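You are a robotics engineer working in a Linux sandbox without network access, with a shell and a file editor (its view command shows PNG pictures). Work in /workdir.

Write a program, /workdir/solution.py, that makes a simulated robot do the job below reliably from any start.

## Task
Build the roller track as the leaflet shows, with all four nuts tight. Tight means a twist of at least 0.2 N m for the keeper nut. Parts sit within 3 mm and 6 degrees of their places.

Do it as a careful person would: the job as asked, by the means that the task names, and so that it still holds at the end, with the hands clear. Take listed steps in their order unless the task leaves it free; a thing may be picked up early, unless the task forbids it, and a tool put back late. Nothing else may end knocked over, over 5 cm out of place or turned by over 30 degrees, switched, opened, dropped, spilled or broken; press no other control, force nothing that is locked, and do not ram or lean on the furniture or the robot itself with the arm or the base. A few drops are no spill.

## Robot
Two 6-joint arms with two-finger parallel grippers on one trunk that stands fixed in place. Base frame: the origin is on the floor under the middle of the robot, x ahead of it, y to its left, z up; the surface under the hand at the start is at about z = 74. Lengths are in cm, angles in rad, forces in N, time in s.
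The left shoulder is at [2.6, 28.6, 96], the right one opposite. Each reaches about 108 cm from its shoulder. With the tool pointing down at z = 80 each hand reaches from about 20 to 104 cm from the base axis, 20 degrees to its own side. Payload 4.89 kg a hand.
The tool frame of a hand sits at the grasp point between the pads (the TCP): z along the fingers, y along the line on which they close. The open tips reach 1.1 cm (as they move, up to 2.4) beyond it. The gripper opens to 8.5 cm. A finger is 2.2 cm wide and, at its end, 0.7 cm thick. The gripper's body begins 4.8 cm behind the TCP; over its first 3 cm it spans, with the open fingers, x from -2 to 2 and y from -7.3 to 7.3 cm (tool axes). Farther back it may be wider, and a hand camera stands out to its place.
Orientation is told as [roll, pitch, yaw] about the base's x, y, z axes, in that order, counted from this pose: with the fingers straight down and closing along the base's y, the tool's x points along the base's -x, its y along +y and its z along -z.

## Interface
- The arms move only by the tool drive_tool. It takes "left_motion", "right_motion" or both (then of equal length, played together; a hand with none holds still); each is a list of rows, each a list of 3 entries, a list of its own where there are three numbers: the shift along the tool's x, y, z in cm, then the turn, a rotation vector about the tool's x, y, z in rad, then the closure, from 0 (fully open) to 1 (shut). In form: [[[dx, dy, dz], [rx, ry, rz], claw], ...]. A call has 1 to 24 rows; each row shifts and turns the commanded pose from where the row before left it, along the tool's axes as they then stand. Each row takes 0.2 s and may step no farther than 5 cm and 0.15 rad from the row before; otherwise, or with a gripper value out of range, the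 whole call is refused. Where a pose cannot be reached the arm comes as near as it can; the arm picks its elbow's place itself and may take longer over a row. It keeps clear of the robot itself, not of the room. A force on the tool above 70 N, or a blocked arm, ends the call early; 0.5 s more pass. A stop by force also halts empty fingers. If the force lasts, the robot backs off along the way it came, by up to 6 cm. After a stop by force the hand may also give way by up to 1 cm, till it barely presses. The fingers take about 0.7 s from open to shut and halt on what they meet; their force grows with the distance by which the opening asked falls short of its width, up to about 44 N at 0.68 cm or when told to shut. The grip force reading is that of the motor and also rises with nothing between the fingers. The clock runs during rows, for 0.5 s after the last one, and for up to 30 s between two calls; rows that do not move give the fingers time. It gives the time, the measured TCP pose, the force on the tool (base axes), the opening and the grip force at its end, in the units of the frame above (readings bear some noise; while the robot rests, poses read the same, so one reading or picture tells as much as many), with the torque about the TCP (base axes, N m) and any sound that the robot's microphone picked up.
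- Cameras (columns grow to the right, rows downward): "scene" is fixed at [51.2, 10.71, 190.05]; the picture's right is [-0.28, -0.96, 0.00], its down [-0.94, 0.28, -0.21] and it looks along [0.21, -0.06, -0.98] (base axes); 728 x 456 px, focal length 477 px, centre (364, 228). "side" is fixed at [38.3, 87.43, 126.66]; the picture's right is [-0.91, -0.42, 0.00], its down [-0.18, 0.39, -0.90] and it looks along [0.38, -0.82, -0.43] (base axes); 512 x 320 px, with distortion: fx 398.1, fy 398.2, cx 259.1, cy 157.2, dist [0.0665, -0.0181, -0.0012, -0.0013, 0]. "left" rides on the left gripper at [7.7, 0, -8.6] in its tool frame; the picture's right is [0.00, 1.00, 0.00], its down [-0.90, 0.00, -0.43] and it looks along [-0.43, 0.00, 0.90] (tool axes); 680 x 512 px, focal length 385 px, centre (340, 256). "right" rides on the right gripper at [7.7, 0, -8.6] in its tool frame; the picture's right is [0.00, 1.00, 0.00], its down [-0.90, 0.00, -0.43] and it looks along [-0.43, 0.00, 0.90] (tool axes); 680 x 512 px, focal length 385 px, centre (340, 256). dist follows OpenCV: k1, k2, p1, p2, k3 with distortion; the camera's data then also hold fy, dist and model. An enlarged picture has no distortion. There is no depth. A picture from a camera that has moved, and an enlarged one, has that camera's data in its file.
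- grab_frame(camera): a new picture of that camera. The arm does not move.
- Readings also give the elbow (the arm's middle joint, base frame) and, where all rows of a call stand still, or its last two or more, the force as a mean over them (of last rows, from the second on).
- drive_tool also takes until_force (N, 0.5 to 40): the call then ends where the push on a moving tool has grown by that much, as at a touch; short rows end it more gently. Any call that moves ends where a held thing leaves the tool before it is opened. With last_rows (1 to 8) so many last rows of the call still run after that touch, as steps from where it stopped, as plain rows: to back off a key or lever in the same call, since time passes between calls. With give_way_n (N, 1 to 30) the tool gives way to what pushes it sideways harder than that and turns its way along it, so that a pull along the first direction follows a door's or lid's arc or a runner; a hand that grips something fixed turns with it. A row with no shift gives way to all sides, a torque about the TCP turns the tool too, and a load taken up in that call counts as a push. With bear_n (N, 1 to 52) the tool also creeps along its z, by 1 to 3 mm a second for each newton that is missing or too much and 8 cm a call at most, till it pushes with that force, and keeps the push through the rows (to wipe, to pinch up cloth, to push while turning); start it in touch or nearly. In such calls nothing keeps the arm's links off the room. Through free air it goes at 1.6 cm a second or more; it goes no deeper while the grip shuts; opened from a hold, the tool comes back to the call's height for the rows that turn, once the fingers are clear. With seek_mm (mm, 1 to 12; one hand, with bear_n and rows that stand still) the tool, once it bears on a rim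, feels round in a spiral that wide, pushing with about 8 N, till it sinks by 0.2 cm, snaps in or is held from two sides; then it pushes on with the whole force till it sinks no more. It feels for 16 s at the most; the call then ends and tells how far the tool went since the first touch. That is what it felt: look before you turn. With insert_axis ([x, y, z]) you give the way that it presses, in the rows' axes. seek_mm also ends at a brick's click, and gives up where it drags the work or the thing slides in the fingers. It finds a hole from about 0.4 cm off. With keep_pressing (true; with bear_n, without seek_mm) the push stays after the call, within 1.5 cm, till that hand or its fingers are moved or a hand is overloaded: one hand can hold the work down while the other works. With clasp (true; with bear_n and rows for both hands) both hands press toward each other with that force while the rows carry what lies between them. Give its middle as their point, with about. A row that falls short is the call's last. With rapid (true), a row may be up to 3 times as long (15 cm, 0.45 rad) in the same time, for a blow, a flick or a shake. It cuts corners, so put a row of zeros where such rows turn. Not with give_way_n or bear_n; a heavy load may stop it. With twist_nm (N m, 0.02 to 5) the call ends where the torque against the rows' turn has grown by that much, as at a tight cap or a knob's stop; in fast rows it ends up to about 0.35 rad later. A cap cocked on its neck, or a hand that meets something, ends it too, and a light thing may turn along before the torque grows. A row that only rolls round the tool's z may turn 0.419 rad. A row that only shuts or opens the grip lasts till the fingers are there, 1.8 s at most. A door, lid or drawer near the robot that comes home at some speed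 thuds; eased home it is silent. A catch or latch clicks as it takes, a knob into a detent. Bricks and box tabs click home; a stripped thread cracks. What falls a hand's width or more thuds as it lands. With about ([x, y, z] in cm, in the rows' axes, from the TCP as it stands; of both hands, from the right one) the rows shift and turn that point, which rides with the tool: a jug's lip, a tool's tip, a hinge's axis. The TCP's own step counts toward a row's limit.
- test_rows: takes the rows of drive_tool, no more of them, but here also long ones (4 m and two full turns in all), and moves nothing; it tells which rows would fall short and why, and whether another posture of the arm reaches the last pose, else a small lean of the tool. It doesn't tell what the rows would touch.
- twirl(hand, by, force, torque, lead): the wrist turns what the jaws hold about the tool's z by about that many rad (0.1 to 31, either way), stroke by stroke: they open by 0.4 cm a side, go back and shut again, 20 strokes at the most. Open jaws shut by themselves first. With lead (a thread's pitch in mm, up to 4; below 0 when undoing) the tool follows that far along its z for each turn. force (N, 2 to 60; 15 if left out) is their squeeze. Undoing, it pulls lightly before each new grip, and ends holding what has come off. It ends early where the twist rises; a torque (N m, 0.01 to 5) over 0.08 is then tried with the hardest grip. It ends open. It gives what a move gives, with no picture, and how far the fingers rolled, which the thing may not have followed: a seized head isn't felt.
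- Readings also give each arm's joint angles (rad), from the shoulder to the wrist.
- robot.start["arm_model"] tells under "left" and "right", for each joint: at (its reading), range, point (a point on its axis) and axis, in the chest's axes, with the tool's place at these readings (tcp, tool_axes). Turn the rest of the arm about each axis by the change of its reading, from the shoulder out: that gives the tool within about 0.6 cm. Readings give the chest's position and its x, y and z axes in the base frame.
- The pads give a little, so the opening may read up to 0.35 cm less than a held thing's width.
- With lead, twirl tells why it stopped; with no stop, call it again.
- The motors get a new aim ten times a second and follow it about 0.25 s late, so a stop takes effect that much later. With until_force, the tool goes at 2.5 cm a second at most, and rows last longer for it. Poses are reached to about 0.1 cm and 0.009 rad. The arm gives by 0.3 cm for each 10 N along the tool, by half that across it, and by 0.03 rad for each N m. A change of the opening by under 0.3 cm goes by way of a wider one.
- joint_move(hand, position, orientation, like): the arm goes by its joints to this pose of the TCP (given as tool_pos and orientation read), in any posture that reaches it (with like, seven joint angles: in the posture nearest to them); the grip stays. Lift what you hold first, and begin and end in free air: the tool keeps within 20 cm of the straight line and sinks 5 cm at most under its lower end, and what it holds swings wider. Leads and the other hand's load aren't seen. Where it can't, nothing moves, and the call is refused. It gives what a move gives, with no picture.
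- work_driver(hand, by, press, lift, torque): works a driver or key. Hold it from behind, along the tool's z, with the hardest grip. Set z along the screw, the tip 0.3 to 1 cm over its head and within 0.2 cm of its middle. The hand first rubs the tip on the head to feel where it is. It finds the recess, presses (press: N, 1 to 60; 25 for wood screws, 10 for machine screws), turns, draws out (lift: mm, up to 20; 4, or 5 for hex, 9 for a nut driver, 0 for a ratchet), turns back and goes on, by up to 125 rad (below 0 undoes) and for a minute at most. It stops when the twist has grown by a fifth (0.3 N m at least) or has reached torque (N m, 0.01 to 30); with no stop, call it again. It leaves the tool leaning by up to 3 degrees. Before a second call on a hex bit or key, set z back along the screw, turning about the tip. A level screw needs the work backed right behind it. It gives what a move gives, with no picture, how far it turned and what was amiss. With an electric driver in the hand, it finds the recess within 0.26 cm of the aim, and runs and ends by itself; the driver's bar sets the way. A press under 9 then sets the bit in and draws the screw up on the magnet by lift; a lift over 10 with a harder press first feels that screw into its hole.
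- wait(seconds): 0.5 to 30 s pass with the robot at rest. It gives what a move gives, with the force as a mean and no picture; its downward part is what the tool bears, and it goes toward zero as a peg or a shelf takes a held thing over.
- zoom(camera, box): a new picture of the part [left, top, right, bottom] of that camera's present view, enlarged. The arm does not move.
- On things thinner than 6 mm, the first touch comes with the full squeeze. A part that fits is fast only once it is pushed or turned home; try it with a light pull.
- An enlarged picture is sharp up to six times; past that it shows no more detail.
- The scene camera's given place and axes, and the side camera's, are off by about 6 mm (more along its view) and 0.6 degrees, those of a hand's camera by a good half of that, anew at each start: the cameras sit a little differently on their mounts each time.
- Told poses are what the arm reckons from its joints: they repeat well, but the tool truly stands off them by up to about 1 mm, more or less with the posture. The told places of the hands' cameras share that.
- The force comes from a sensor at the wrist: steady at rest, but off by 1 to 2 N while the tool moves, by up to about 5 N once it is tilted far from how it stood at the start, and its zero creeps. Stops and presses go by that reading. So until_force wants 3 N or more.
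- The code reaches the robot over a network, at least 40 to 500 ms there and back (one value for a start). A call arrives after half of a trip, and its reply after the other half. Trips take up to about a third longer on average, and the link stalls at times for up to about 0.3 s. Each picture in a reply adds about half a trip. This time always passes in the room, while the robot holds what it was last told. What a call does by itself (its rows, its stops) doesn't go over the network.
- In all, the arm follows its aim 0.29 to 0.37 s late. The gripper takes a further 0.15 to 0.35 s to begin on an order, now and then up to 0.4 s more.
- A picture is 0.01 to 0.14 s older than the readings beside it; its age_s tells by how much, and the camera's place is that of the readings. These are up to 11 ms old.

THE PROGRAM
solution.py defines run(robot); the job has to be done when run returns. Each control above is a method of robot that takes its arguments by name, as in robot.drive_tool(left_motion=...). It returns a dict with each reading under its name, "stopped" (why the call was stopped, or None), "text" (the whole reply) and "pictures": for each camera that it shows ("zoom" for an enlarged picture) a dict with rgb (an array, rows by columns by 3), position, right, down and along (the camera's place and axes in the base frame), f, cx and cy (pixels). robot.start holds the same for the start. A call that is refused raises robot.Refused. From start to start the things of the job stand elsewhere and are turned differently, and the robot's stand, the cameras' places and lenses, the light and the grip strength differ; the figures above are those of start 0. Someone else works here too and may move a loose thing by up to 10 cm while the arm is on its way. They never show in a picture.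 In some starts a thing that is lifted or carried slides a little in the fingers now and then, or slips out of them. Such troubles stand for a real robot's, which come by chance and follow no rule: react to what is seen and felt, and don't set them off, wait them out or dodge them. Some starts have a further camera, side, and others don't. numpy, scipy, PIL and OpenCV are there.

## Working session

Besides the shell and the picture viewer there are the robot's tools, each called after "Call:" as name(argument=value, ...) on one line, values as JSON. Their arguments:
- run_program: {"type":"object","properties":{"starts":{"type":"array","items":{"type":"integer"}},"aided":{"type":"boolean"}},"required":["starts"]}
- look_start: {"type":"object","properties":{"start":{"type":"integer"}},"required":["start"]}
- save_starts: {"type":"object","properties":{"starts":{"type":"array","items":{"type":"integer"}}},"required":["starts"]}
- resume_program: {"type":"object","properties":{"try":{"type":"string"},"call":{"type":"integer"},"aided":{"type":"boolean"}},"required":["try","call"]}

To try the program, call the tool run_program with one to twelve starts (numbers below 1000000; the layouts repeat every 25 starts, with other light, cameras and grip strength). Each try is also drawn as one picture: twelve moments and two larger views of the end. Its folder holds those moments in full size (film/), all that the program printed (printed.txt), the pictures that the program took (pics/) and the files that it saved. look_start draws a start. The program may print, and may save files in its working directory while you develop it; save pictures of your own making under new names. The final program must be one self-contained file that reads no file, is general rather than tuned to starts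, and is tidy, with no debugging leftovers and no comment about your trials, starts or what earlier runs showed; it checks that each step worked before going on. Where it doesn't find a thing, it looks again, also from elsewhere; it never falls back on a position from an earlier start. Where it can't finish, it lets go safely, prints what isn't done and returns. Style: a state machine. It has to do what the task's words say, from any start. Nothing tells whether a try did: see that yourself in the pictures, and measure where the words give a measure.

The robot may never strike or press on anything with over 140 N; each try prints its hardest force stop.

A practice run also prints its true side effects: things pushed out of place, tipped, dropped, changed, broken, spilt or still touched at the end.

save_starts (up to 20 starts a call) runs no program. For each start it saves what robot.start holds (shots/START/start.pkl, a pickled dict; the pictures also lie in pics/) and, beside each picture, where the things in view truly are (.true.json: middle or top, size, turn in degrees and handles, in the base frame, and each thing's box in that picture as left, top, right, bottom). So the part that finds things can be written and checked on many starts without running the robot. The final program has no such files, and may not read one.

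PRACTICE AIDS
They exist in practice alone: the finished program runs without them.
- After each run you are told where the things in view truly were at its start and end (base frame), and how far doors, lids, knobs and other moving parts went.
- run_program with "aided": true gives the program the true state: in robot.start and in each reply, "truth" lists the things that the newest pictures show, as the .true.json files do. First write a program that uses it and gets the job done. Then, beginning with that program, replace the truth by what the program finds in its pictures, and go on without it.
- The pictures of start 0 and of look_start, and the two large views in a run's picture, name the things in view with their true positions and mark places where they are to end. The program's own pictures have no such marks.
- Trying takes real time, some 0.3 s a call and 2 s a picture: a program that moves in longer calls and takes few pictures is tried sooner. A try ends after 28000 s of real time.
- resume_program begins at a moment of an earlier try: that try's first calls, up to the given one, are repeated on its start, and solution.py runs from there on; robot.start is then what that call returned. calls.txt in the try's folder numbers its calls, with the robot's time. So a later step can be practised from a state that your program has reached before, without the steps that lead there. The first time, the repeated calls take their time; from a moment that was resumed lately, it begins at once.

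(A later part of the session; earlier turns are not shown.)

View /tmp/ends024.png

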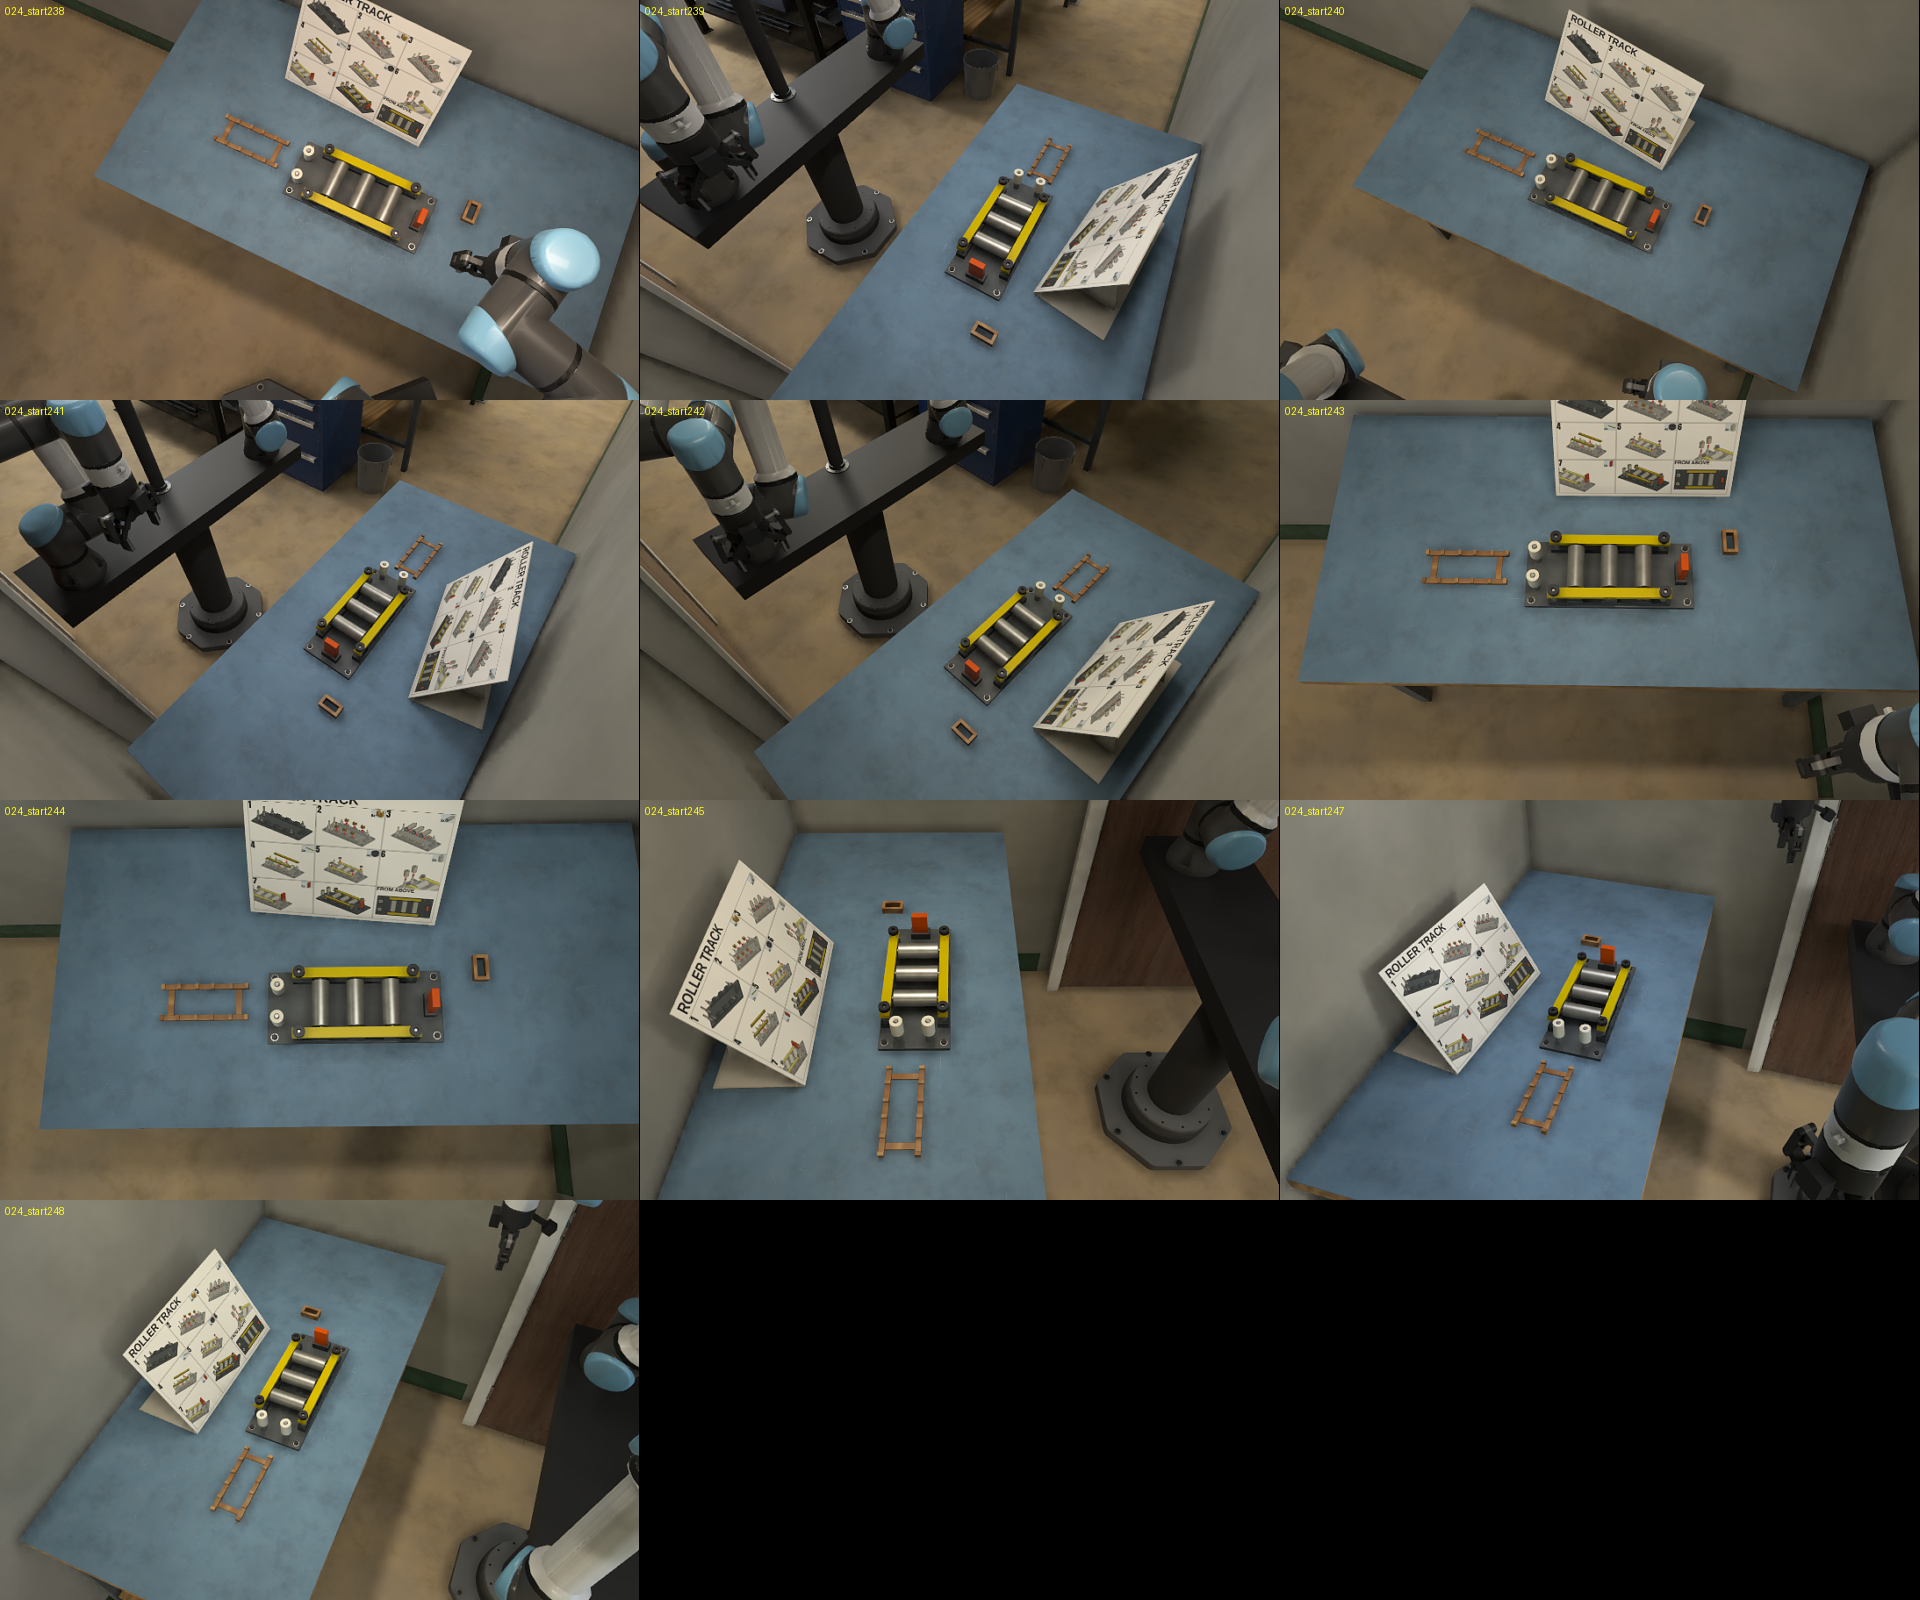

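```bash
cd /workdir; python - <<'E'
import ast,re,collections
s=open('solution.py').read(); t=ast.parse(s)
names=collections.Counter(re.findall(r'[A-Za-z_]\w*',s))
defs=[n.name for n in ast.walk(t) if isinstance(n,(ast.FunctionDef,ast.ClassDef))]
for n in t.body:
    if isinstance(n,ast.Assign):
        defs+=[x.id for tg in n.targets for x in ast.walk(tg) if isinstance(x,ast.Name)]
    if isinstance(n,(ast.Import,ast.ImportFrom)): defs+=[(a.asname or a.name).split('.')[0] for a in n.names]
print('unused:',[d for d in defs if names[d]<2 and not d.startswith('__')])
print('long:',[(i+1,len(l)) for i,l in enumerate(s.split('\n')) if len(l)>123])
E
head -40 solution.py; grep -n "#" solution.py | grep -v -- "------" | cut -c1-170 | sed 's/.*#/#/' | head -120; grep -n "print(" solution.py
```

```text
unused: []
long: [(1639, 124), (1732, 125), (1785, 124)]
import collections
import copy
import functools
import itertools
import math
import re

import cv2
import numpy as np

cv2.setNumThreads(1)

# ----------------------------------------------------------------------------------------------
# Geometry. A pose is a 4 x 4 matrix; lengths are in cm.
# ----------------------------------------------------------------------------------------------

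X, Y, Z = np.eye(3)


def pose(position=(0, 0, 0), rotation=None):
    T = np.eye(4)
    T[:3, 3] = position
    if rotation is not None:
        T[:3, :3] = rotation
    return T


def rot(vector):
    return cv2.Rodrigues(np.array(vector, float))[0]


def rotvec(R):
    return cv2.Rodrigues(np.array(R[:3, :3], float))[0].ravel()


def swing(a, b):
    """The least rotation that takes the direction a to b."""
    axis = np.cross(a, b)
    return rot((unit(axis) if norm(axis) > 1e-9 else Y) * math.atan2(norm(axis), a @ b))

# Geometry. A pose is a 4 x 4 matrix; lengths are in cm.
# Models. The plate's frame lies on the table, with x along the rollers and y towards the guide pins.
# The leaflet's stand, from the middle of its lower edge: a sheet that leans back.
# The table's top, and the room's walls and door frame, which hem it in: (low, high) in x and y.
# Poses from which a bar settles flat, for holds in which the fingers would meet the table before it does.
# where a nut that is the other way up has its collar
# in the leaflet's order
# The hand, in the tool's frame.
# The edges of the open fingers that the hand's camera sees best.
# Pictures, and fitting the edges of a shape to them.
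# Finding things by colour and outline.
# The arms.
# the least distance between the middle lines of the two arms
# N
# points along the other arm, where it rests
# tool poses at which something went wrong
# What is where, and how to move a hand among it.
# the seat that it is done with
# the seat of a nut that is on its stud, but isn't known to be tight
# how often it has been moved without getting to a seat
# for a kind, the best find that was too doubtful to be taken note of
# how much less credible a find may be, after searches in vain
# the least height over the table of an empty hand that travels
# the gap to keep from the leaflet's light stand, as a travelling hand cuts corners
# it may begin a little too near to something
# Finding the loose parts: colour proposes, edges decide.
# levels of credibility
# how far a part may seem to be off its seat
# Choosing what to take, how to hold it and where to put it.
# how far each finger stands off the part, at the least
# how far above its entry a part is lined up
# how far the hand may tilt while it turns a nut
# the width of the grip that stands for dragging a part under the shut fingers
# The job, as a state machine.
# mm
# N m: the torque for the nuts, and the least that will do if the fingers slip
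# the share of the plate's edges that has to show
# how far above its seat a nut meets the thread
# pictures to look for the plate in
# the one that shows it best
# the tool's pose in the frame of the part that is being moved
# the pose that this part is to get
# the tool's pose that gives it that
# a part that is to be looked for, where it's likeliest to be
# how many kinds of parts have been checked as a whole
# Helpers
# States: finding things
# States: moving a part
# States: checking and ending
1172:def footprint(kind, T):
1210:            score = cv2.filter2D(votes, -1, footprint(kind, lies[-1][1]), borderType=cv2.BORDER_CONSTANT)
1907:        print(f"{self.readings['clock']:6.0f} s  {text}")
2312:            print("Not done: the base plate wasn't found, so nothing was built.")
2316:                print(f"Not done: {len(self.world.free_seats(kind))} of the {kind.name}s not in place.")
```

Call:
run_program(starts=[249,250,251,252,253,255,256,257,258,259])

```text
start 249: the program ran to its end; ended at 2277 s after 724 calls; force stops 0; side effects: rt nut1 on the floor; picture: runs/025_start249/film.png
truly, at the start (base frame, cm): bearing block middle [73.0, -41.9, 75.1], turned 69.0 degrees; bearing block middle [70.5, -37.9, 75.1], turned -171.0 degrees; bearing block middle [110.8, -28.1, 75.1], turned -103.0 degrees; bearing block middle [72.4, -50.5, 75.1], turned 127.0 degrees; bearing block middle [78.4, -28.5, 75.1], turned 167.0 degrees; bearing block middle [88.6, -37.7, 75.1], turned 173.0 degrees; track roller middle [99.5, 23.9, 75.9], turned 42.0 degrees; track roller middle [77.1, 53.0, 75.9], turned -72.0 degrees; track roller middle [68.2, 22.8, 75.9], turned 25.0 degrees; keeper bar middle [75.5, 0.3, 74.5], turned 91.0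 degrees; guide roller middle [76.9, 26.0, 76.0], turned -142.0 degrees; keeper bar middle [70.5, 2.0, 74.5], turned -91.0 degrees; guide roller middle [76.3, 36.1, 76.0], turned -16.0 degrees; length stop middle [88.3, -49.7, 77.7], turned -61.0 degrees; keeper nut middle [76.7, -23.3, 74.8], turned 170.0 degrees; keeper nut middle [99.9, -9.1, 74.8], turned -101.0 degrees
truly, at the end (base frame, cm): bearing block middle [91.4, 7.5, 77.9], turned 89.0 degrees; bearing block middle [91.4, -7.5, 77.9], turned -90.0 degrees; bearing block middle [78.6, -7.5, 77.9], turned 90.0 degrees; bearing block middle [78.6, 7.5, 77.9], turned -90.0 degrees; bearing block middle [78.6, 0.0, 77.9], turned 90.0 degrees; bearing block middle [91.4, 0.0, 77.9], turned 90.0 degrees; track roller middle [85.0, 0.0, 78.4], turned 90.0 degrees; track roller middle [85.0, -7.5, 78.4], turned -90.0 degrees; track roller middle [85.1, 7.5, 78.4], turned 90.0 degrees; keeper bar middle [78.6, 0.0, 79.5], turned -90.0 degrees; guide roller middle [76.9, 26.0, 76.0], turned -142.0 degrees; keeper bar middle [91.3, 0.1, 79.5], turned -90.0 degrees; guide roller middle [76.3, 36.1, 76.0], turned -16.0 degrees; length stop middle [88.3, -49.7, 77.7], turned -61.0 degrees; keeper nut middle [78.6, 12.0, 80.7], turned 52.0 degrees; keeper nut middle [24.8, -38.8, 0.8], turned -98.0 degrees
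    72 s  found 18 parts
   140 s  bearing block in place
   157 s  bearing block: it slipped out of the fingers
   206 s  bearing block in place
   234 s  bearing block in place
   263 s  bearing block in place
   295 s  bearing block set down on the table
   320 s  bearing block in place
   334 s  bearing block: it slipped out of the fingers
   376 s  bearing block set down on the table
   399 s  bearing block in place
   438 s  track roller in place
   464 s  track roller in place
   491 s  track roller in place
   516 s  keeper bar: it slipped out of the fingers
   565 s  keeper bar in place
   617 s  keeper bar dragged clear
   666 s  keeper bar in place
   882 s  keeper nut in place
   905 s  keeper nut: it slipped out of the fingers
  1121 s  keeper nut in place
  1316 s  keeper nut in place
  1339 s  keeper nut: it slipped out of the fingers
  1756 s  keeper nut: the fingers missed it
  1802 s  keeper nut: the fingers missed it
  1848 s  keeper nut: it has been moved
  1991 s  keeper nut: not where it was
  2241 s  keeper nut dragged clear
Not done: 1 of the keeper nuts not in place.
Not done: 2 of the guide rollers not in place.
Not done: 1 of the length stops not in place.

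start 250: the program ran to its end; ended at 1308 s after 385 calls; force stops 0; side effects: none; picture: runs/025_start250/film.png
truly, at the start (base frame, cm): bearing block middle [83.3, -38.3, 75.1], turned -164.0 degrees; bearing block middle [69.1, -29.4, 75.1], turned -44.0 degrees; bearing block middle [89.8, -23.5, 75.1], turned -9.0 degrees; bearing block middle [70.7, -38.3, 75.1], turned -17.0 degrees; bearing block middle [77.9, -46.4, 75.1], turned 50.0 degrees; bearing block middle [89.2, -36.6, 75.1], turned 63.0 degrees; track roller middle [73.1, 14.2, 75.9], turned 168.0 degrees; track roller middle [86.5, 32.9, 76.7], turned -90.0 degrees; track roller middle [84.5, 44.6, 75.9], turned -107.0 degrees; keeper bar middle [66.7, -7.4, 74.5], turned -62.0 degrees; guide roller middle [70.6, 26.2, 76.0], turned 70.0 degrees; keeper bar middle [97.4, -8.0, 74.5], turned -99.0 degrees; guide roller middle [62.6, 13.7, 76.0], turned 169.0 degrees; length stop middle [75.6, -29.2, 77.7], turned -175.0 degrees; keeper nut middle [80.3, -28.7, 74.8], turned -48.0 degrees; keeper nut middle [84.4, -23.2, 74.8], turned 75.0 degrees
truly, at the end (base frame, cm): bearing block middle [78.6, 7.5, 77.9], turned -90.0 degrees; bearing block middle [91.4, -7.5, 77.9], turned -90.0 degrees; bearing block middle [91.4, 7.5, 77.9], turned -90.0 degrees; bearing block middle [78.6, 0.0, 77.9], turned -90.0 degrees; bearing block middle [78.6, -7.5, 77.9], turned 90.0 degrees; bearing block middle [91.4, 0.0, 77.9], turned 90.0 degrees; track roller middle [85.0, -7.4, 78.4], turned 90.0 degrees; track roller middle [85.0, 0.0, 78.4], turned -90.0 degrees; track roller middle [85.0, 7.5, 78.4], turned -90.0 degrees; keeper bar middle [91.3, 0.0, 79.5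], turned 90.0 degrees; guide roller middle [88.4, 16.5, 80.0], turned 56.0 degrees; keeper bar middle [78.6, 0.0, 79.5], turned -90.0 degrees; guide roller middle [81.6, 16.5, 80.0], turned 169.0 degrees; length stop middle [85.0, -16.2, 78.7], turned -90.0 degrees; keeper nut middle [91.4, -12.0, 80.7], turned -122.0 degrees; keeper nut middle [78.6, 12.0, 80.7], turned -9.0 degrees
    69 s  found 18 parts
   127 s  keeper bar set down on the table
   156 s  bearing block in place
   181 s  bearing block in place
   208 s  bearing block in place
   233 s  bearing block in place
   260 s  bearing block in place
   283 s  bearing block in place
   313 s  track roller in place
   342 s  track roller in place
   368 s  track roller in place
   405 s  keeper bar in place
   430 s  keeper bar in place
   626 s  keeper nut in place
   820 s  keeper nut in place
   998 s  keeper nut in place
  1022 s  keeper nut set down on the table
  1216 s  keeper nut in place
  1239 s  guide roller in place
  1264 s  guide roller in place
  1300 s  length stop in place

start 251: the program ran to its end; ended at 1564 s after 463 calls; force stops 0; side effects: none; picture: runs/025_start251/film.png
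truly, at the start (base frame, cm): bearing block middle [84.1, -39.8, 75.1], turned 131.0 degrees; bearing block middle [100.6, -17.0, 75.1], turned -163.0 degrees; bearing block middle [80.1, -32.2, 75.1], turned -114.0 degrees; bearing block middle [65.1, -29.3, 75.1], turned -23.0 degrees; bearing block middle [77.3, -54.7, 75.1], turned -83.0 degrees; bearing block middle [93.4, -39.4, 75.1], turned 16.0 degrees; track roller middle [82.9, 24.3, 76.7], turned -74.0 degrees; track roller middle [98.9, 8.4, 75.9], turned -12.0 degrees; track roller middle [72.7, 19.1, 75.9], turned -79.0 degrees; keeper bar middle [62.8, -10.7, 74.5], turned -90.0 degrees; guide roller middle [67.6, 21.7, 76.0], turned 122.0 degrees; keeper bar middle [69.6, -3.6, 74.5], turned -97.0 degrees; guide roller middle [82.7, 46.1, 76.0], turned -148.0 degrees; length stop middle [74.7, -34.6, 77.7], turned -179.0 degrees; keeper nut middle [73.3, -41.7, 74.8], turned -2.0 degrees; keeper nut middle [68.4, -45.1, 74.8], turned 126.0 degrees
truly, at the end (base frame, cm): bearing block middle [91.4, -5.0, 77.9], turned 90.0 degrees; bearing block middle [78.6, -5.0, 77.9], turned -90.0 degrees; bearing block middle [91.4, -12.5, 77.9], turned -90.0 degrees; bearing block middle [91.4, 2.5, 77.9], turned 90.0 degrees; bearing block middle [78.6, -12.5, 77.9], turned -90.0 degrees; bearing block middle [78.6, 2.5, 77.9], turned 89.0 degrees; track roller middle [84.9, -12.5, 78.4], turned -90.0 degrees; track roller middle [85.0, -5.1, 78.4], turned 90.0 degrees; track roller middle [85.1, 2.5, 78.4], turned -90.0 degrees; keeper bar middle [78.6, -5.0, 79.5], turned -90.0 degrees; guide roller middle [88.4, 11.5, 80.0], turned 108.0 degrees; keeper bar middle [91.4, -5.0, 79.5], turned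 -90.0 degrees; guide roller middle [81.6, 11.5, 80.0], turned -179.0 degrees; length stop middle [85.0, -21.2, 78.7], turned -90.0 degrees; keeper nut middle [91.4, -17.0, 80.7], turned -96.0 degrees; keeper nut middle [78.6, 7.0, 80.7], turned 68.0 degrees
    75 s  found 18 parts
   132 s  bearing block in place
   164 s  bearing block in place
   178 s  bearing block: the fingers missed it
   226 s  bearing block in place
   254 s  bearing block in place
   269 s  bearing block: it slipped out of the fingers
   317 s  bearing block in place
   346 s  bearing block in place
   386 s  track roller in place
   403 s  track roller: to be taken afresh
   419 s  track roller set down on the table
   453 s  track roller in place
   482 s  track roller in place
   519 s  keeper bar: not in its place
   570 s  keeper bar in place
   599 s  keeper nut: it slipped out of the fingers
   819 s  keeper nut in place
  1017 s  keeper nut in place
  1211 s  keeper nut in place
  1236 s  keeper nut set down on the table
  1248 s  keeper nut: it slipped out of the fingers
  1455 s  keeper nut in place
  1486 s  guide roller in place
  1511 s  guide roller in place
  1554 s  length stop in place

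start 252: the program ran to its end; ended at 1341 s after 377 calls; force stops 0; side effects: none; picture: runs/025_start252/film.png
truly, at the start (base frame, cm): bearing block middle [69.4, -45.3, 75.1], turned 145.0 degrees; bearing block middle [88.2, -37.3, 75.1], turned 82.0 degrees; bearing block middle [87.0, -27.5, 75.1], turned 73.0 degrees; bearing block middle [79.2, -47.7, 75.1], turned 75.0 degrees; bearing block middle [107.5, -26.3, 75.1], turned 35.0 degrees; bearing block middle [69.8, -28.6, 75.1], turned -84.0 degrees; track roller middle [69.8, 26.1, 75.9], turned -74.0 degrees; track roller middle [86.5, 32.9, 76.7], turned -90.0 degrees; track roller middle [87.5, 44.8, 76.1], turned 94.0 degrees; keeper bar middle [66.8, 3.5, 74.5], turned -88.0 degrees; guide roller middle [61.7, -4.4, 76.0], turned 89.0 degrees; keeper bar middle [73.9, 6.7, 74.5], turned 90.0 degrees; guide roller middle [95.2, 23.2, 76.0], turned 121.0 degrees; length stop middle [100.5, -8.6, 77.7], turned 7.0 degrees; keeper nut middle [99.8, -34.4, 74.8], turned 118.0 degrees; keeper nut middle [100.9, -23.4, 74.8], turned 9.0 degrees
truly, at the end (base frame, cm): bearing block middle [78.6, -7.5, 77.9], turned 90.0 degrees; bearing block middle [91.4, -7.5, 77.9], turned 90.0 degrees; bearing block middle [91.4, 0.0, 77.9], turned 90.0 degrees; bearing block middle [78.6, 7.5, 77.9], turned 90.0 degrees; bearing block middle [78.6, 0.0, 77.9], turned 90.0 degrees; bearing block middle [91.4, 7.5, 77.9], turned -90.0 degrees; track roller middle [85.0, -7.4, 78.4], turned -90.0 degrees; track roller middle [85.0, 0.0, 78.4], turned -90.0 degrees; track roller middle [84.9, 7.5, 78.4], turned 90.0 degrees; keeper bar middle [78.6, -0.1, 79.5], turned -90.0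 degrees; guide roller middle [88.4, 16.5, 80.0], turned 104.0 degrees; keeper bar middle [91.5, 0.0, 79.5], turned 90.0 degrees; guide roller middle [81.6, 16.5, 80.0], turned 106.0 degrees; length stop middle [85.0, -16.2, 78.7], turned 89.0 degrees; keeper nut middle [91.4, -12.0, 80.7], turned 42.0 degrees; keeper nut middle [78.6, -12.0, 80.7], turned 7.0 degrees
    72 s  found 18 parts
   130 s  keeper bar set down on the table
   163 s  bearing block in place
   191 s  bearing block in place
   214 s  bearing block in place
   240 s  bearing block in place
   266 s  bearing block in place
   287 s  bearing block in place
   322 s  track roller in place
   350 s  track roller in place
   380 s  track roller in place
   418 s  keeper bar in place
   442 s  keeper bar in place
   646 s  keeper nut in place
   842 s  keeper nut in place
  1036 s  keeper nut in place
  1059 s  keeper nut set down on the table
  1242 s  keeper nut in place
  1273 s  guide roller in place
  1295 s  guide roller in place
  1329 s  length stop in place

start 253: the program ran to its end; ended at 1372 s after 389 calls; force stops 0; side effects: none; picture: runs/025_start253/film.png
truly, at the start (base frame, cm): bearing block middle [97.2, -21.6, 75.1], turned 149.0 degrees; bearing block middle [80.0, -26.0, 75.1], turned 112.0 degrees; bearing block middle [72.8, -37.8, 75.1], turned 1.0 degrees; bearing block middle [69.0, -14.1, 75.1], turned -95.0 degrees; bearing block middle [76.0, -42.3, 75.1], turned -160.0 degrees; bearing block middle [74.1, -25.5, 75.1], turned -115.0 degrees; track roller middle [95.0, 24.2, 75.9], turned -51.0 degrees; track roller middle [78.1, 32.9, 76.3], turned -88.0 degrees; track roller middle [70.5, 49.1, 75.9], turned -162.0 degrees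; keeper bar middle [65.5, 0.0, 74.5], turned -90.0 degrees; guide roller middle [65.6, 25.5, 76.0], turned -142.0 degrees; keeper bar middle [73.0, -0.6, 74.5], turned -92.0 degrees; guide roller middle [75.2, 23.8, 76.0], turned 179.0 degrees; length stop middle [83.7, -50.2, 77.7], turned 90.0 degrees; keeper nut middle [91.1, -34.4, 74.8], turned 71.0 degrees; keeper nut middle [85.3, -44.3, 74.8], turned 44.0 degrees
truly, at the end (base frame, cm): bearing block middle [78.6, 0.0, 77.9], turned 90.0 degrees; bearing block middle [91.4, -7.5, 77.9], turned 90.0 degrees; bearing block middle [78.6, 7.5, 77.9], turned 90.0 degrees; bearing block middle [91.4, 0.0, 77.9], turned -90.0 degrees; bearing block middle [78.6, -7.5, 77.9], turned -90.0 degrees; bearing block middle [91.4, 7.5, 77.9], turned -90.0 degrees; track roller middle [84.9, -7.5, 78.4], turned -90.0 degrees; track roller middle [84.9, 7.5, 78.4], turned -90.0 degrees; track roller middle [85.0, 0.1, 78.4], turned 90.0 degrees; keeper bar middle [91.4, 0.1, 79.5], turned -90.0 degrees; guide roller middle [81.6, 16.5, 80.0], turned -156.0 degrees; keeper bar middle [78.6, 0.0, 79.5], turned -90.0 degrees; guide roller middle [88.4, 16.5, 80.0], turned 164.0 degrees; length stop middle [85.0, -16.2, 78.7], turned -90.0 degrees; keeper nut middle [91.4, -12.0, 80.7], turned -5.0 degrees; keeper nut middle [78.6, -12.0, 80.7], turned 31.0 degrees
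    70 s  found 18 parts
   132 s  keeper bar set down on the table
   146 s  bearing block: the fingers missed it
   189 s  bearing block in place
   221 s  bearing block in place
   251 s  bearing block in place
   279 s  bearing block in place
   306 s  bearing block in place
   330 s  bearing block in place
   369 s  track roller in place
   395 s  track roller in place
   419 s  track roller in place
   453 s  keeper bar in place
   484 s  keeper bar in place
   688 s  keeper nut in place
   894 s  keeper nut in place
  1086 s  keeper nut in place
  1272 s  keeper nut in place
  1300 s  guide roller in place
  1323 s  guide roller in place
  1361 s  length stop in place

start 255: the program ran to its end; ended at 1650 s after 485 calls; force stops 0; side effects: none; picture: runs/025_start255/film.png
truly, at the start (base frame, cm): bearing block middle [104.8, -35.4, 75.1], turned -138.0 degrees; bearing block middle [81.5, -36.9, 75.1], turned -91.0 degrees; bearing block middle [91.9, -34.3, 75.1], turned -47.0 degrees; bearing block middle [95.3, -15.6, 75.1], turned 84.0 degrees; bearing block middle [74.0, -26.2, 75.1], turned 118.0 degrees; bearing block middle [68.2, -45.0, 75.1], turned -138.0 degrees; track roller middle [86.0, 22.2, 76.6], turned -26.0 degrees; track roller middle [86.5, 32.9, 76.7], turned -90.0 degrees; track roller middle [68.7, 45.2, 75.9], turned -132.0 degrees; keeper bar middle [65.4, 19.3, 74.5], turned 86.0 degrees; guide roller middle [102.8, 37.1, 76.0], turned 37.0 degrees; keeper bar middle [70.6, -5.2, 74.5], turned -91.0 degrees; guide roller middle [93.0, 45.5, 76.0], turned -10.0 degrees; length stop middle [91.6, -41.7, 77.7], turned -20.0 degrees; keeper nut middle [65.6, -37.7, 74.8], turned 86.0 degrees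; keeper nut middle [96.6, -21.8, 74.8], turned 116.0 degrees
truly, at the end (base frame, cm): bearing block middle [78.6, 0.0, 77.9], turned -91.0 degrees; bearing block middle [78.6, 7.5, 77.9], turned -90.0 degrees; bearing block middle [91.4, -7.5, 77.9], turned -90.0 degrees; bearing block middle [91.4, 7.5, 77.9], turned 90.0 degrees; bearing block middle [78.6, -7.5, 77.9], turned -90.0 degrees; track roller middle [85.0, -7.5, 78.4], turned -90.0 degrees; track roller middle [85.0, 0.0, 78.4], turned -90.0 degrees; track roller middle [85.1, 7.5, 78.4], turned -90.0 degrees; keeper bar middle [78.6, 0.0, 79.5], turned 90.0 degrees; guide roller middle [88.4, 16.5, 80.0], turned 60.0 degrees; keeper bar middle [91.3, 0.1, 79.5], turned -90.0 degrees; guide roller middle [81.6, 16.5, 80.0], turned -40.0 degrees; length stop middle [85.0, -16.2, 78.7], turned -90.0 degrees; keeper nut middle [91.4, -12.0, 80.7], turned 31.0 degrees; keeper nut middle [78.6, -12.0, 80.7], turned 171.0 degrees; keeper nut middle [78.6, 12.0, 80.7], turned 42.0 degrees
    77 s  found 18 parts
   132 s  bearing block in place
   168 s  bearing block in place
   180 s  bearing block: the fingers missed it
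   229 s  bearing block in place
   254 s  bearing block in place
   280 s  bearing block in place
   329 s  bearing block in place
   359 s  track roller: it slipped out of the fingers
   421 s  track roller in place
   450 s  track roller in place
   480 s  track roller in place
   519 s  keeper bar in place
   544 s  keeper bar in place
   734 s  keeper nut in place
   935 s  keeper nut in place
  1137 s  keeper nut in place
  1151 s  keeper nut: it slipped out of the fingers
  1185 s  keeper nut: it slipped out of the fingers
  1231 s  keeper nut set down on the table
  1282 s  keeper nut set down on the table
  1308 s  keeper nut set down on the table
  1495 s  keeper nut in place
  1529 s  guide roller in place
  1542 s  guide roller: it slipped out of the fingers
  1597 s  guide roller in place
  1640 s  length stop in place

start 256: the program ran to its end; ended at 1372 s after 364 calls; force stops 0; side effects: none; picture: runs/025_start256/film.png
truly, at the start (base frame, cm): bearing block middle [68.9, -59.7, 75.1], turned -115.0 degrees; bearing block middle [69.2, -30.8, 75.1], turned 107.0 degrees; bearing block middle [76.2, -31.9, 75.1], turned 107.0 degrees; bearing block middle [84.0, -29.1, 75.1], turned 143.0 degrees; bearing block middle [96.8, -8.0, 75.1], turned -76.0 degrees; bearing block middle [96.8, -41.9, 75.1], turned -53.0 degrees; track roller middle [71.9, 22.0, 75.9], turned -89.0 degrees; track roller middle [102.6, 30.3, 75.9], turned 170.0 degrees; track roller middle [89.3, 46.8, 75.9], turned -134.0 degrees; keeper bar middle [65.6, -1.5, 74.5], turned -91.0 degrees; guide roller middle [100.1, 5.7, 76.0], turned 78.0 degrees; keeper bar middle [71.7, -3.1, 74.5], turned -90.0 degrees; guide roller middle [76.0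, 28.2, 76.0], turned 62.0 degrees; length stop middle [88.7, -39.2, 77.7], turned 77.0 degrees; keeper nut middle [70.6, -49.5, 74.8], turned -9.0 degrees; keeper nut middle [67.6, -37.4, 74.8], turned -21.0 degrees
truly, at the end (base frame, cm): bearing block middle [78.6, 2.5, 77.9], turned 90.0 degrees; bearing block middle [91.4, -5.0, 77.9], turned 90.0 degrees; bearing block middle [91.4, -12.5, 77.9], turned 90.0 degrees; bearing block middle [91.4, 2.5, 77.9], turned -90.0 degrees; bearing block middle [78.6, -12.5, 77.9], turned -90.0 degrees; track roller middle [85.1, -12.5, 78.4], turned -90.0 degrees; track roller middle [85.1, 2.5, 78.4], turned 90.0 degrees; track roller middle [85.1, -5.0, 78.4], turned -90.0 degrees; keeper bar middle [78.6, -5.1, 79.5], turned -90.0 degrees; guide roller middle [81.6, 11.5, 80.0], turned 138.0 degrees; keeper bar middle [91.4, -4.9, 79.5], turned -90.0 degrees; guide roller middle [88.4, 11.5, 80.0], turned 47.0 degrees; length stop middle [85.0, -21.2, 78.7], turned 90.0 degrees; keeper nut middle [78.6, -17.0, 80.7], turned 20.0 degrees; keeper nut middle [78.6, 7.0, 80.7], turned -71.0 degrees; keeper nut middle [91.4, -17.0, 80.7], turned -8.0 degrees
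    74 s  found 18 parts
   136 s  bearing block in place
   163 s  bearing block in place
   189 s  bearing block in place
   217 s  bearing block in place
   246 s  bearing block in place
   273 s  bearing block in place
   307 s  track roller in place
   342 s  track roller in place
   370 s  track roller in place
   408 s  keeper bar in place
   456 s  keeper bar in place
   671 s  keeper nut in place
   874 s  keeper nut in place
  1077 s  keeper nut in place
  1272 s  keeper nut in place
  1301 s  guide roller in place
  1325 s  guide roller in place
  1362 s  length stop in place

start 257: the program ran to its end; ended at 1405 s after 383 calls; force stops 0; side effects: none; picture: runs/025_start257/film.png
truly, at the start (base frame, cm): bearing block middle [77.5, -45.1, 75.1], turned 158.0 degrees; bearing block middle [75.3, -36.7, 75.1], turned 151.0 degrees; bearing block middle [67.3, -20.7, 75.1], turned 57.0 degrees; bearing block middle [97.2, -6.3, 75.1], turned -173.0 degrees; bearing block middle [100.3, -20.3, 75.1], turned 110.0 degrees; bearing block middle [61.5, -19.1, 75.1], turned -175.0 degrees; track roller middle [74.6, 19.9, 75.9], turned -172.0 degrees; track roller middle [86.7, 27.4, 76.2], turned -5.0 degrees; track roller middle [71.7, 31.5, 75.9], turned 83.0 degrees; keeper bar middle [64.9, 6.1, 74.5], turned -86.0 degrees; guide roller middle [107.2, 20.2, 76.0], turned 124.0 degrees; keeper bar middle [71.4, -3.0, 74.5], turned 80.0 degrees; guide roller middle [66.7, 46.5, 76.0], turned -47.0 degrees; length stop middle [85.6, -24.0, 77.7], turned 66.0 degrees; keeper nut middle [77.2, -32.2, 74.8], turned -1.0 degrees; keeper nut middle [99.6, -13.2, 74.8], turned 162.0 degrees
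truly, at the end (base frame, cm): bearing block middle [78.6, -7.5, 77.9], turned 91.0 degrees; bearing block middle [91.4, -7.5, 77.9], turned 90.0 degrees; bearing block middle [91.4, 7.5, 77.9], turned 90.0 degrees; bearing block middle [78.6, 0.0, 77.9], turned -90.0 degrees; bearing block middle [91.4, 0.0, 77.9], turned 90.0 degrees; bearing block middle [78.6, 7.5, 77.9], turned 90.0 degrees; track roller middle [84.9, -7.5, 78.4], turned 90.0 degrees; track roller middle [85.0, 7.5, 78.4], turned -90.0 degrees; track roller middle [85.1, -0.1, 78.4], turned 90.0 degrees; keeper bar middle [91.4, 0.0, 79.5], turned -90.0 degrees; guide roller middle [81.6, 16.5, 80.0], turned 138.0 degrees; keeper bar middle [78.6, -0.1, 79.5], turned 90.0 degrees; guide roller middle [88.4, 16.5, 80.0], turned -77.0 degrees; length stop middle [85.0, -16.2, 78.7], turned 90.0 degrees; keeper nut middle [78.6, 12.0, 80.7], turned -80.0 degrees; keeper nut middle [91.4, 12.0, 80.7], turned -145.0 degrees
    76 s  found 18 parts
   157 s  bearing block in place
   193 s  bearing block in place
   236 s  bearing block in place
   266 s  bearing block in place
   296 s  bearing block in place
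   326 s  bearing block in place
   362 s  track roller in place
   398 s  track roller in place
   429 s  track roller in place
   469 s  keeper bar in place
   496 s  keeper bar in place
   697 s  keeper nut in place
   894 s  keeper nut in place
  1082 s  keeper nut in place
  1105 s  keeper nut set down on the table
  1300 s  keeper nut in place
  1330 s  guide roller in place
  1354 s  guide roller in place
  1395 s  length stop in place

start 258: the program ran to its end; ended at 1386 s after 378 calls; force stops 0; side effects: none; picture: runs/025_start258/film.png
truly, at the start (base frame, cm): bearing block middle [70.0, -61.6, 75.1], turned -2.0 degrees; bearing block middle [72.0, -44.7, 75.1], turned -7.0 degrees; bearing block middle [105.9, -39.8, 75.1], turned 175.0 degrees; bearing block middle [80.9, -53.8, 75.1], turned 166.0 degrees; bearing block middle [66.3, -68.6, 75.1], turned -26.0 degrees; bearing block middle [81.7, -46.7, 75.1], turned -111.0 degrees; track roller middle [69.6, 17.6, 75.9], turned -85.0 degrees; track roller middle [70.1, 4.4, 75.9], turned 110.0 degrees; track roller middle [76.2, 32.5, 75.9], turned -159.0 degrees; keeper bar middle [63.5, -19.1, 74.5], turned -85.0 degrees; guide roller middle [93.8, 8.9, 76.0], turned -28.0 degrees; keeper bar middle [71.0, -17.9, 74.5], turned -97.0 degrees; guide roller middle [87.8, 0.9, 76.0], turned -22.0 degrees; length stop middle [86.6, -62.7, 77.7], turned 35.0 degrees; keeper nut middle [91.5, -56.7, 74.8], turned -110.0 degrees; keeper nut middle [89.5, -71.5, 74.8], turned -180.0 degrees
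truly, at the end (base frame, cm): bearing block middle [78.6, -27.5, 77.9], turned 90.0 degrees; bearing block middle [78.6, -12.5, 77.9], turned -90.0 degrees; bearing block middle [78.6, -20.0, 77.9], turned -90.0 degrees; bearing block middle [91.4, -27.5, 77.9], turned -90.0 degrees; bearing block middle [91.4, -20.0, 77.9], turned 90.0 degrees; bearing block middle [91.4, -12.5, 77.9], turned -90.0 degrees; track roller middle [85.1, -20.1, 78.4], turned -90.0 degrees; track roller middle [85.0, -27.5, 78.4], turned 90.0 degrees; track roller middle [84.9, -12.4, 78.4], turned -90.0 degrees; keeper bar middle [78.7, -20.0, 79.5], turned -90.0 degrees; guide roller middle [88.5, -3.5, 80.0], turned -59.0 degrees; keeper bar middle [91.5, -20.0, 79.5], turned -90.0 degrees; guide roller middle [81.6, -3.5, 80.0], turned -66.0 degrees; length stop middle [85.0, -36.2, 78.7], turned 90.0 degrees; keeper nut middle [78.6, -32.0, 80.7], turned -80.0 degrees; keeper nut middle [91.4, -32.0, 80.7], turned 132.0 degrees
    68 s  found 18 parts
   130 s  bearing block in place
   142 s  bearing block: the fingers missed it
   192 s  bearing block in place
   223 s  bearing block in place
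   252 s  bearing block in place
   279 s  bearing block in place
   301 s  bearing block in place
   335 s  track roller in place
   366 s  track roller in place
   396 s  track roller in place
   449 s  keeper bar in place
   472 s  keeper bar in place
   674 s  keeper nut in place
   870 s  keeper nut in place
  1054 s  keeper nut in place
  1249 s  keeper nut in place
  1276 s  guide roller in place
  1306 s  guide roller in place
  1376 s  length stop in place

start 259: the program ran to its end; ended at 1457 s after 433 calls; force stops 0; side effects: none; picture: runs/025_start259/film.png
truly, at the start (base frame, cm): bearing block middle [98.1, 0.1, 75.1], turned 173.0 degrees; bearing block middle [71.6, -37.5, 75.1], turned -27.0 degrees; bearing block middle [100.0, -23.6, 75.1], turned 75.0 degrees; bearing block middle [79.5, -33.0, 75.1], turned 15.0 degrees; bearing block middle [66.1, -30.8, 75.1], turned -122.0 degrees; bearing block middle [98.3, -5.3, 75.1], turned 85.0 degrees; track roller middle [102.5, 8.9, 75.9], turned 151.0 degrees; track roller middle [71.8, 35.3, 75.9], turned -72.0 degrees; track roller middle [94.9, 38.2, 75.9], turned -168.0 degrees; keeper bar middle [65.5, 10.8, 74.5], turned -95.0 degrees; guide roller middle [74.4, 23.7, 76.0], turned 3.0 degrees; keeper bar middle [70.8, -6.7, 74.5], turned -90.0 degrees; guide roller middle [92.0, 50.4, 76.0], turned -15.0 degrees; length stop middle [72.5, -26.6, 77.7], turned -11.0 degrees; keeper nut middle [85.3, -46.4, 74.8], turned 92.0 degrees; keeper nut middle [86.3, -26.7, 74.8], turned -60.0 degrees
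truly, at the end (base frame, cm): bearing block middle [78.6, 0.0, 77.9], turned 90.0 degrees; bearing block middle [78.6, 7.5, 77.9], turned -90.0 degrees; bearing block middle [91.4, 7.5, 77.9], turned 90.0 degrees; bearing block middle [91.4, -7.5, 77.9], turned 90.0 degrees; bearing block middle [91.4, 0.0, 77.9], turned -90.0 degrees; bearing block middle [78.6, -7.5, 77.9], turned 90.0 degrees; track roller middle [84.9, 7.5, 78.4], turned 90.0 degrees; track roller middle [85.0, -7.5, 78.4], turned -90.0 degrees; track roller middle [85.1, 0.0, 78.4], turned -90.0 degrees; keeper bar middle [78.6, 0.1, 79.5], turned -90.0 degrees; guide roller middle [88.4, 16.5, 80.0], turned -12.0 degrees; keeper bar middle [91.4, 0.0, 79.5], turned -90.0 degrees; guide roller middle [81.6, 16.5, 80.0], turned -45.0 degrees; length stop middle [85.0, -16.2, 78.7], turned -89.0 degrees; keeper nut middle [78.6, -12.0, 80.7], turned 129.0 degrees; keeper nut middle [78.6, 12.0, 80.7], turned -142.0 degrees
    68 s  found 18 parts
   126 s  bearing block in place
   153 s  bearing block in place
   177 s  bearing block in place
   201 s  bearing block in place
   223 s  bearing block in place
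   253 s  bearing block in place
   287 s  track roller in place
   312 s  track roller in place
   341 s  track roller in place
   377 s  keeper bar in place
   402 s  keeper bar in place
   434 s  keeper nut: it slipped out of the fingers
   654 s  keeper nut in place
   846 s  keeper nut in place
  1034 s  keeper nut in place
  1060 s  keeper nut set down on the table
  1105 s  keeper nut set down on the table
  1130 s  keeper nut set down on the table
  1152 s  keeper nut: it slipped out of the fingers
  1349 s  keeper nut in place
  1374 s  guide roller in place
  1397 s  guide roller in place
  1448 s  length stop in place
```

```bash
cd /workdir; python - <<'E'
from PIL import Image, ImageDraw
import glob
fs=sorted(glob.glob('runs/025_*/film.png'))
W=Image.new('RGB',(640*3,400*4))
for i,f in enumerate(fs):
    last=sorted(glob.glob(f.replace('film.png','film/*.png')))[-1]
    im=Image.open(last).convert('RGB'); ImageDraw.Draw(im).text((5,5),f[5:17],fill='yellow')
    W.paste(im,(640*(i%3),400*(i//3)))
W.save('/tmp/ends025.png')
E
python dev/l5.py '025*'; awk '$2>1310' runs/025_start249/calls.txt | grep -E "grab" | awk '{printf "%s@%s ", $1, $2}'; ls runs/025_start249/pics | tail -5;  ls runs/025_start249/pics | wc -l; ls runs/025_start249/film
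```

```text
10
[]
410@1315.6 413@1325.1 417@1335.5 424@1347.0 426@1350.8 428@1354.6 430@1374.5 432@1376.9 435@1383.7 437@1386.3 439@1388.8 441@1392.5 443@1395.1 446@1403.9 448@1406.3 450@1408.7 452@1411.1 454@1413.5 458@1444.4 460@1446.6 462@1448.8 464@1461.6 466@1464.0 468@1466.3 470@1468.6 472@1471.0 475@1481.7 478@1492.3 482@1505.8 484@1508.5 486@1510.9 488@1513.3 490@1515.8 494@1549.9 496@1553.7 498@1557.5 500@1576.3 502@1579.0 504@1581.6 506@1584.2 508@1586.4 510@1588.8 512@1591.2 515@1599.7 517@1601.9 519@1604.3 521@1606.5 523@1608.9 526@1633.7 528@1637.5 530@1641.3 532@1658.6 534@1660.8 536@1663.2 538@1665.4 540@1667.7 543@1678.7 546@1689.5 550@1702.9 552@1705.8 554@1709.1 556@1711.5 558@1713.9 562@1748.0 570@1767.8 572@1771.6 574@1775.4 577@1794.6 584@1808.5 586@1812.3 588@1816.1 590@1830.2 592@1838.9 594@1847.9 598@1856.9 600@1860.8 602@1864.2 604@1894.5 606@1896.7 608@1899.1 610@1901.3 612@1903.5 615@1914.4 618@1925.6 622@1939.9 624@1942.9 626@1945.3 628@1947.8 630@1950.2 634@1991.2 639@2006.3 641@2010.2 643@2014.1 645@2039.6 647@2041.8 649@2044.3 651@2046.5 653@2048.8 656@2059.7 659@2070.6 663@2084.0 665@2087.0 667@2089.4 669@2091.8 671@2094.2 675@2124.6 677@2127.2 679@2130.0 681@2132.6 683@2135.3 685@2137.7 687@2140.3 690@2148.5 692@2151.7 694@2154.1 696@2157.5 698@2159.9 700@2184.6 703@2197.4 705@2204.5 708@2219.5 710@2227.2 719@2246.0 721@2249.8 723@2253.7 779_left.png
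781_left.json
781_left.png
783_left.json
783_left.png
474
00_0s.png
01_40s.png
02_134s.png
03_204s.png
04_286s.png
05_447s.png
06_635s.png
07_1139s.png
08_1343s.png
09_1600s.png
10_1998s.png
11_2277s.png
```

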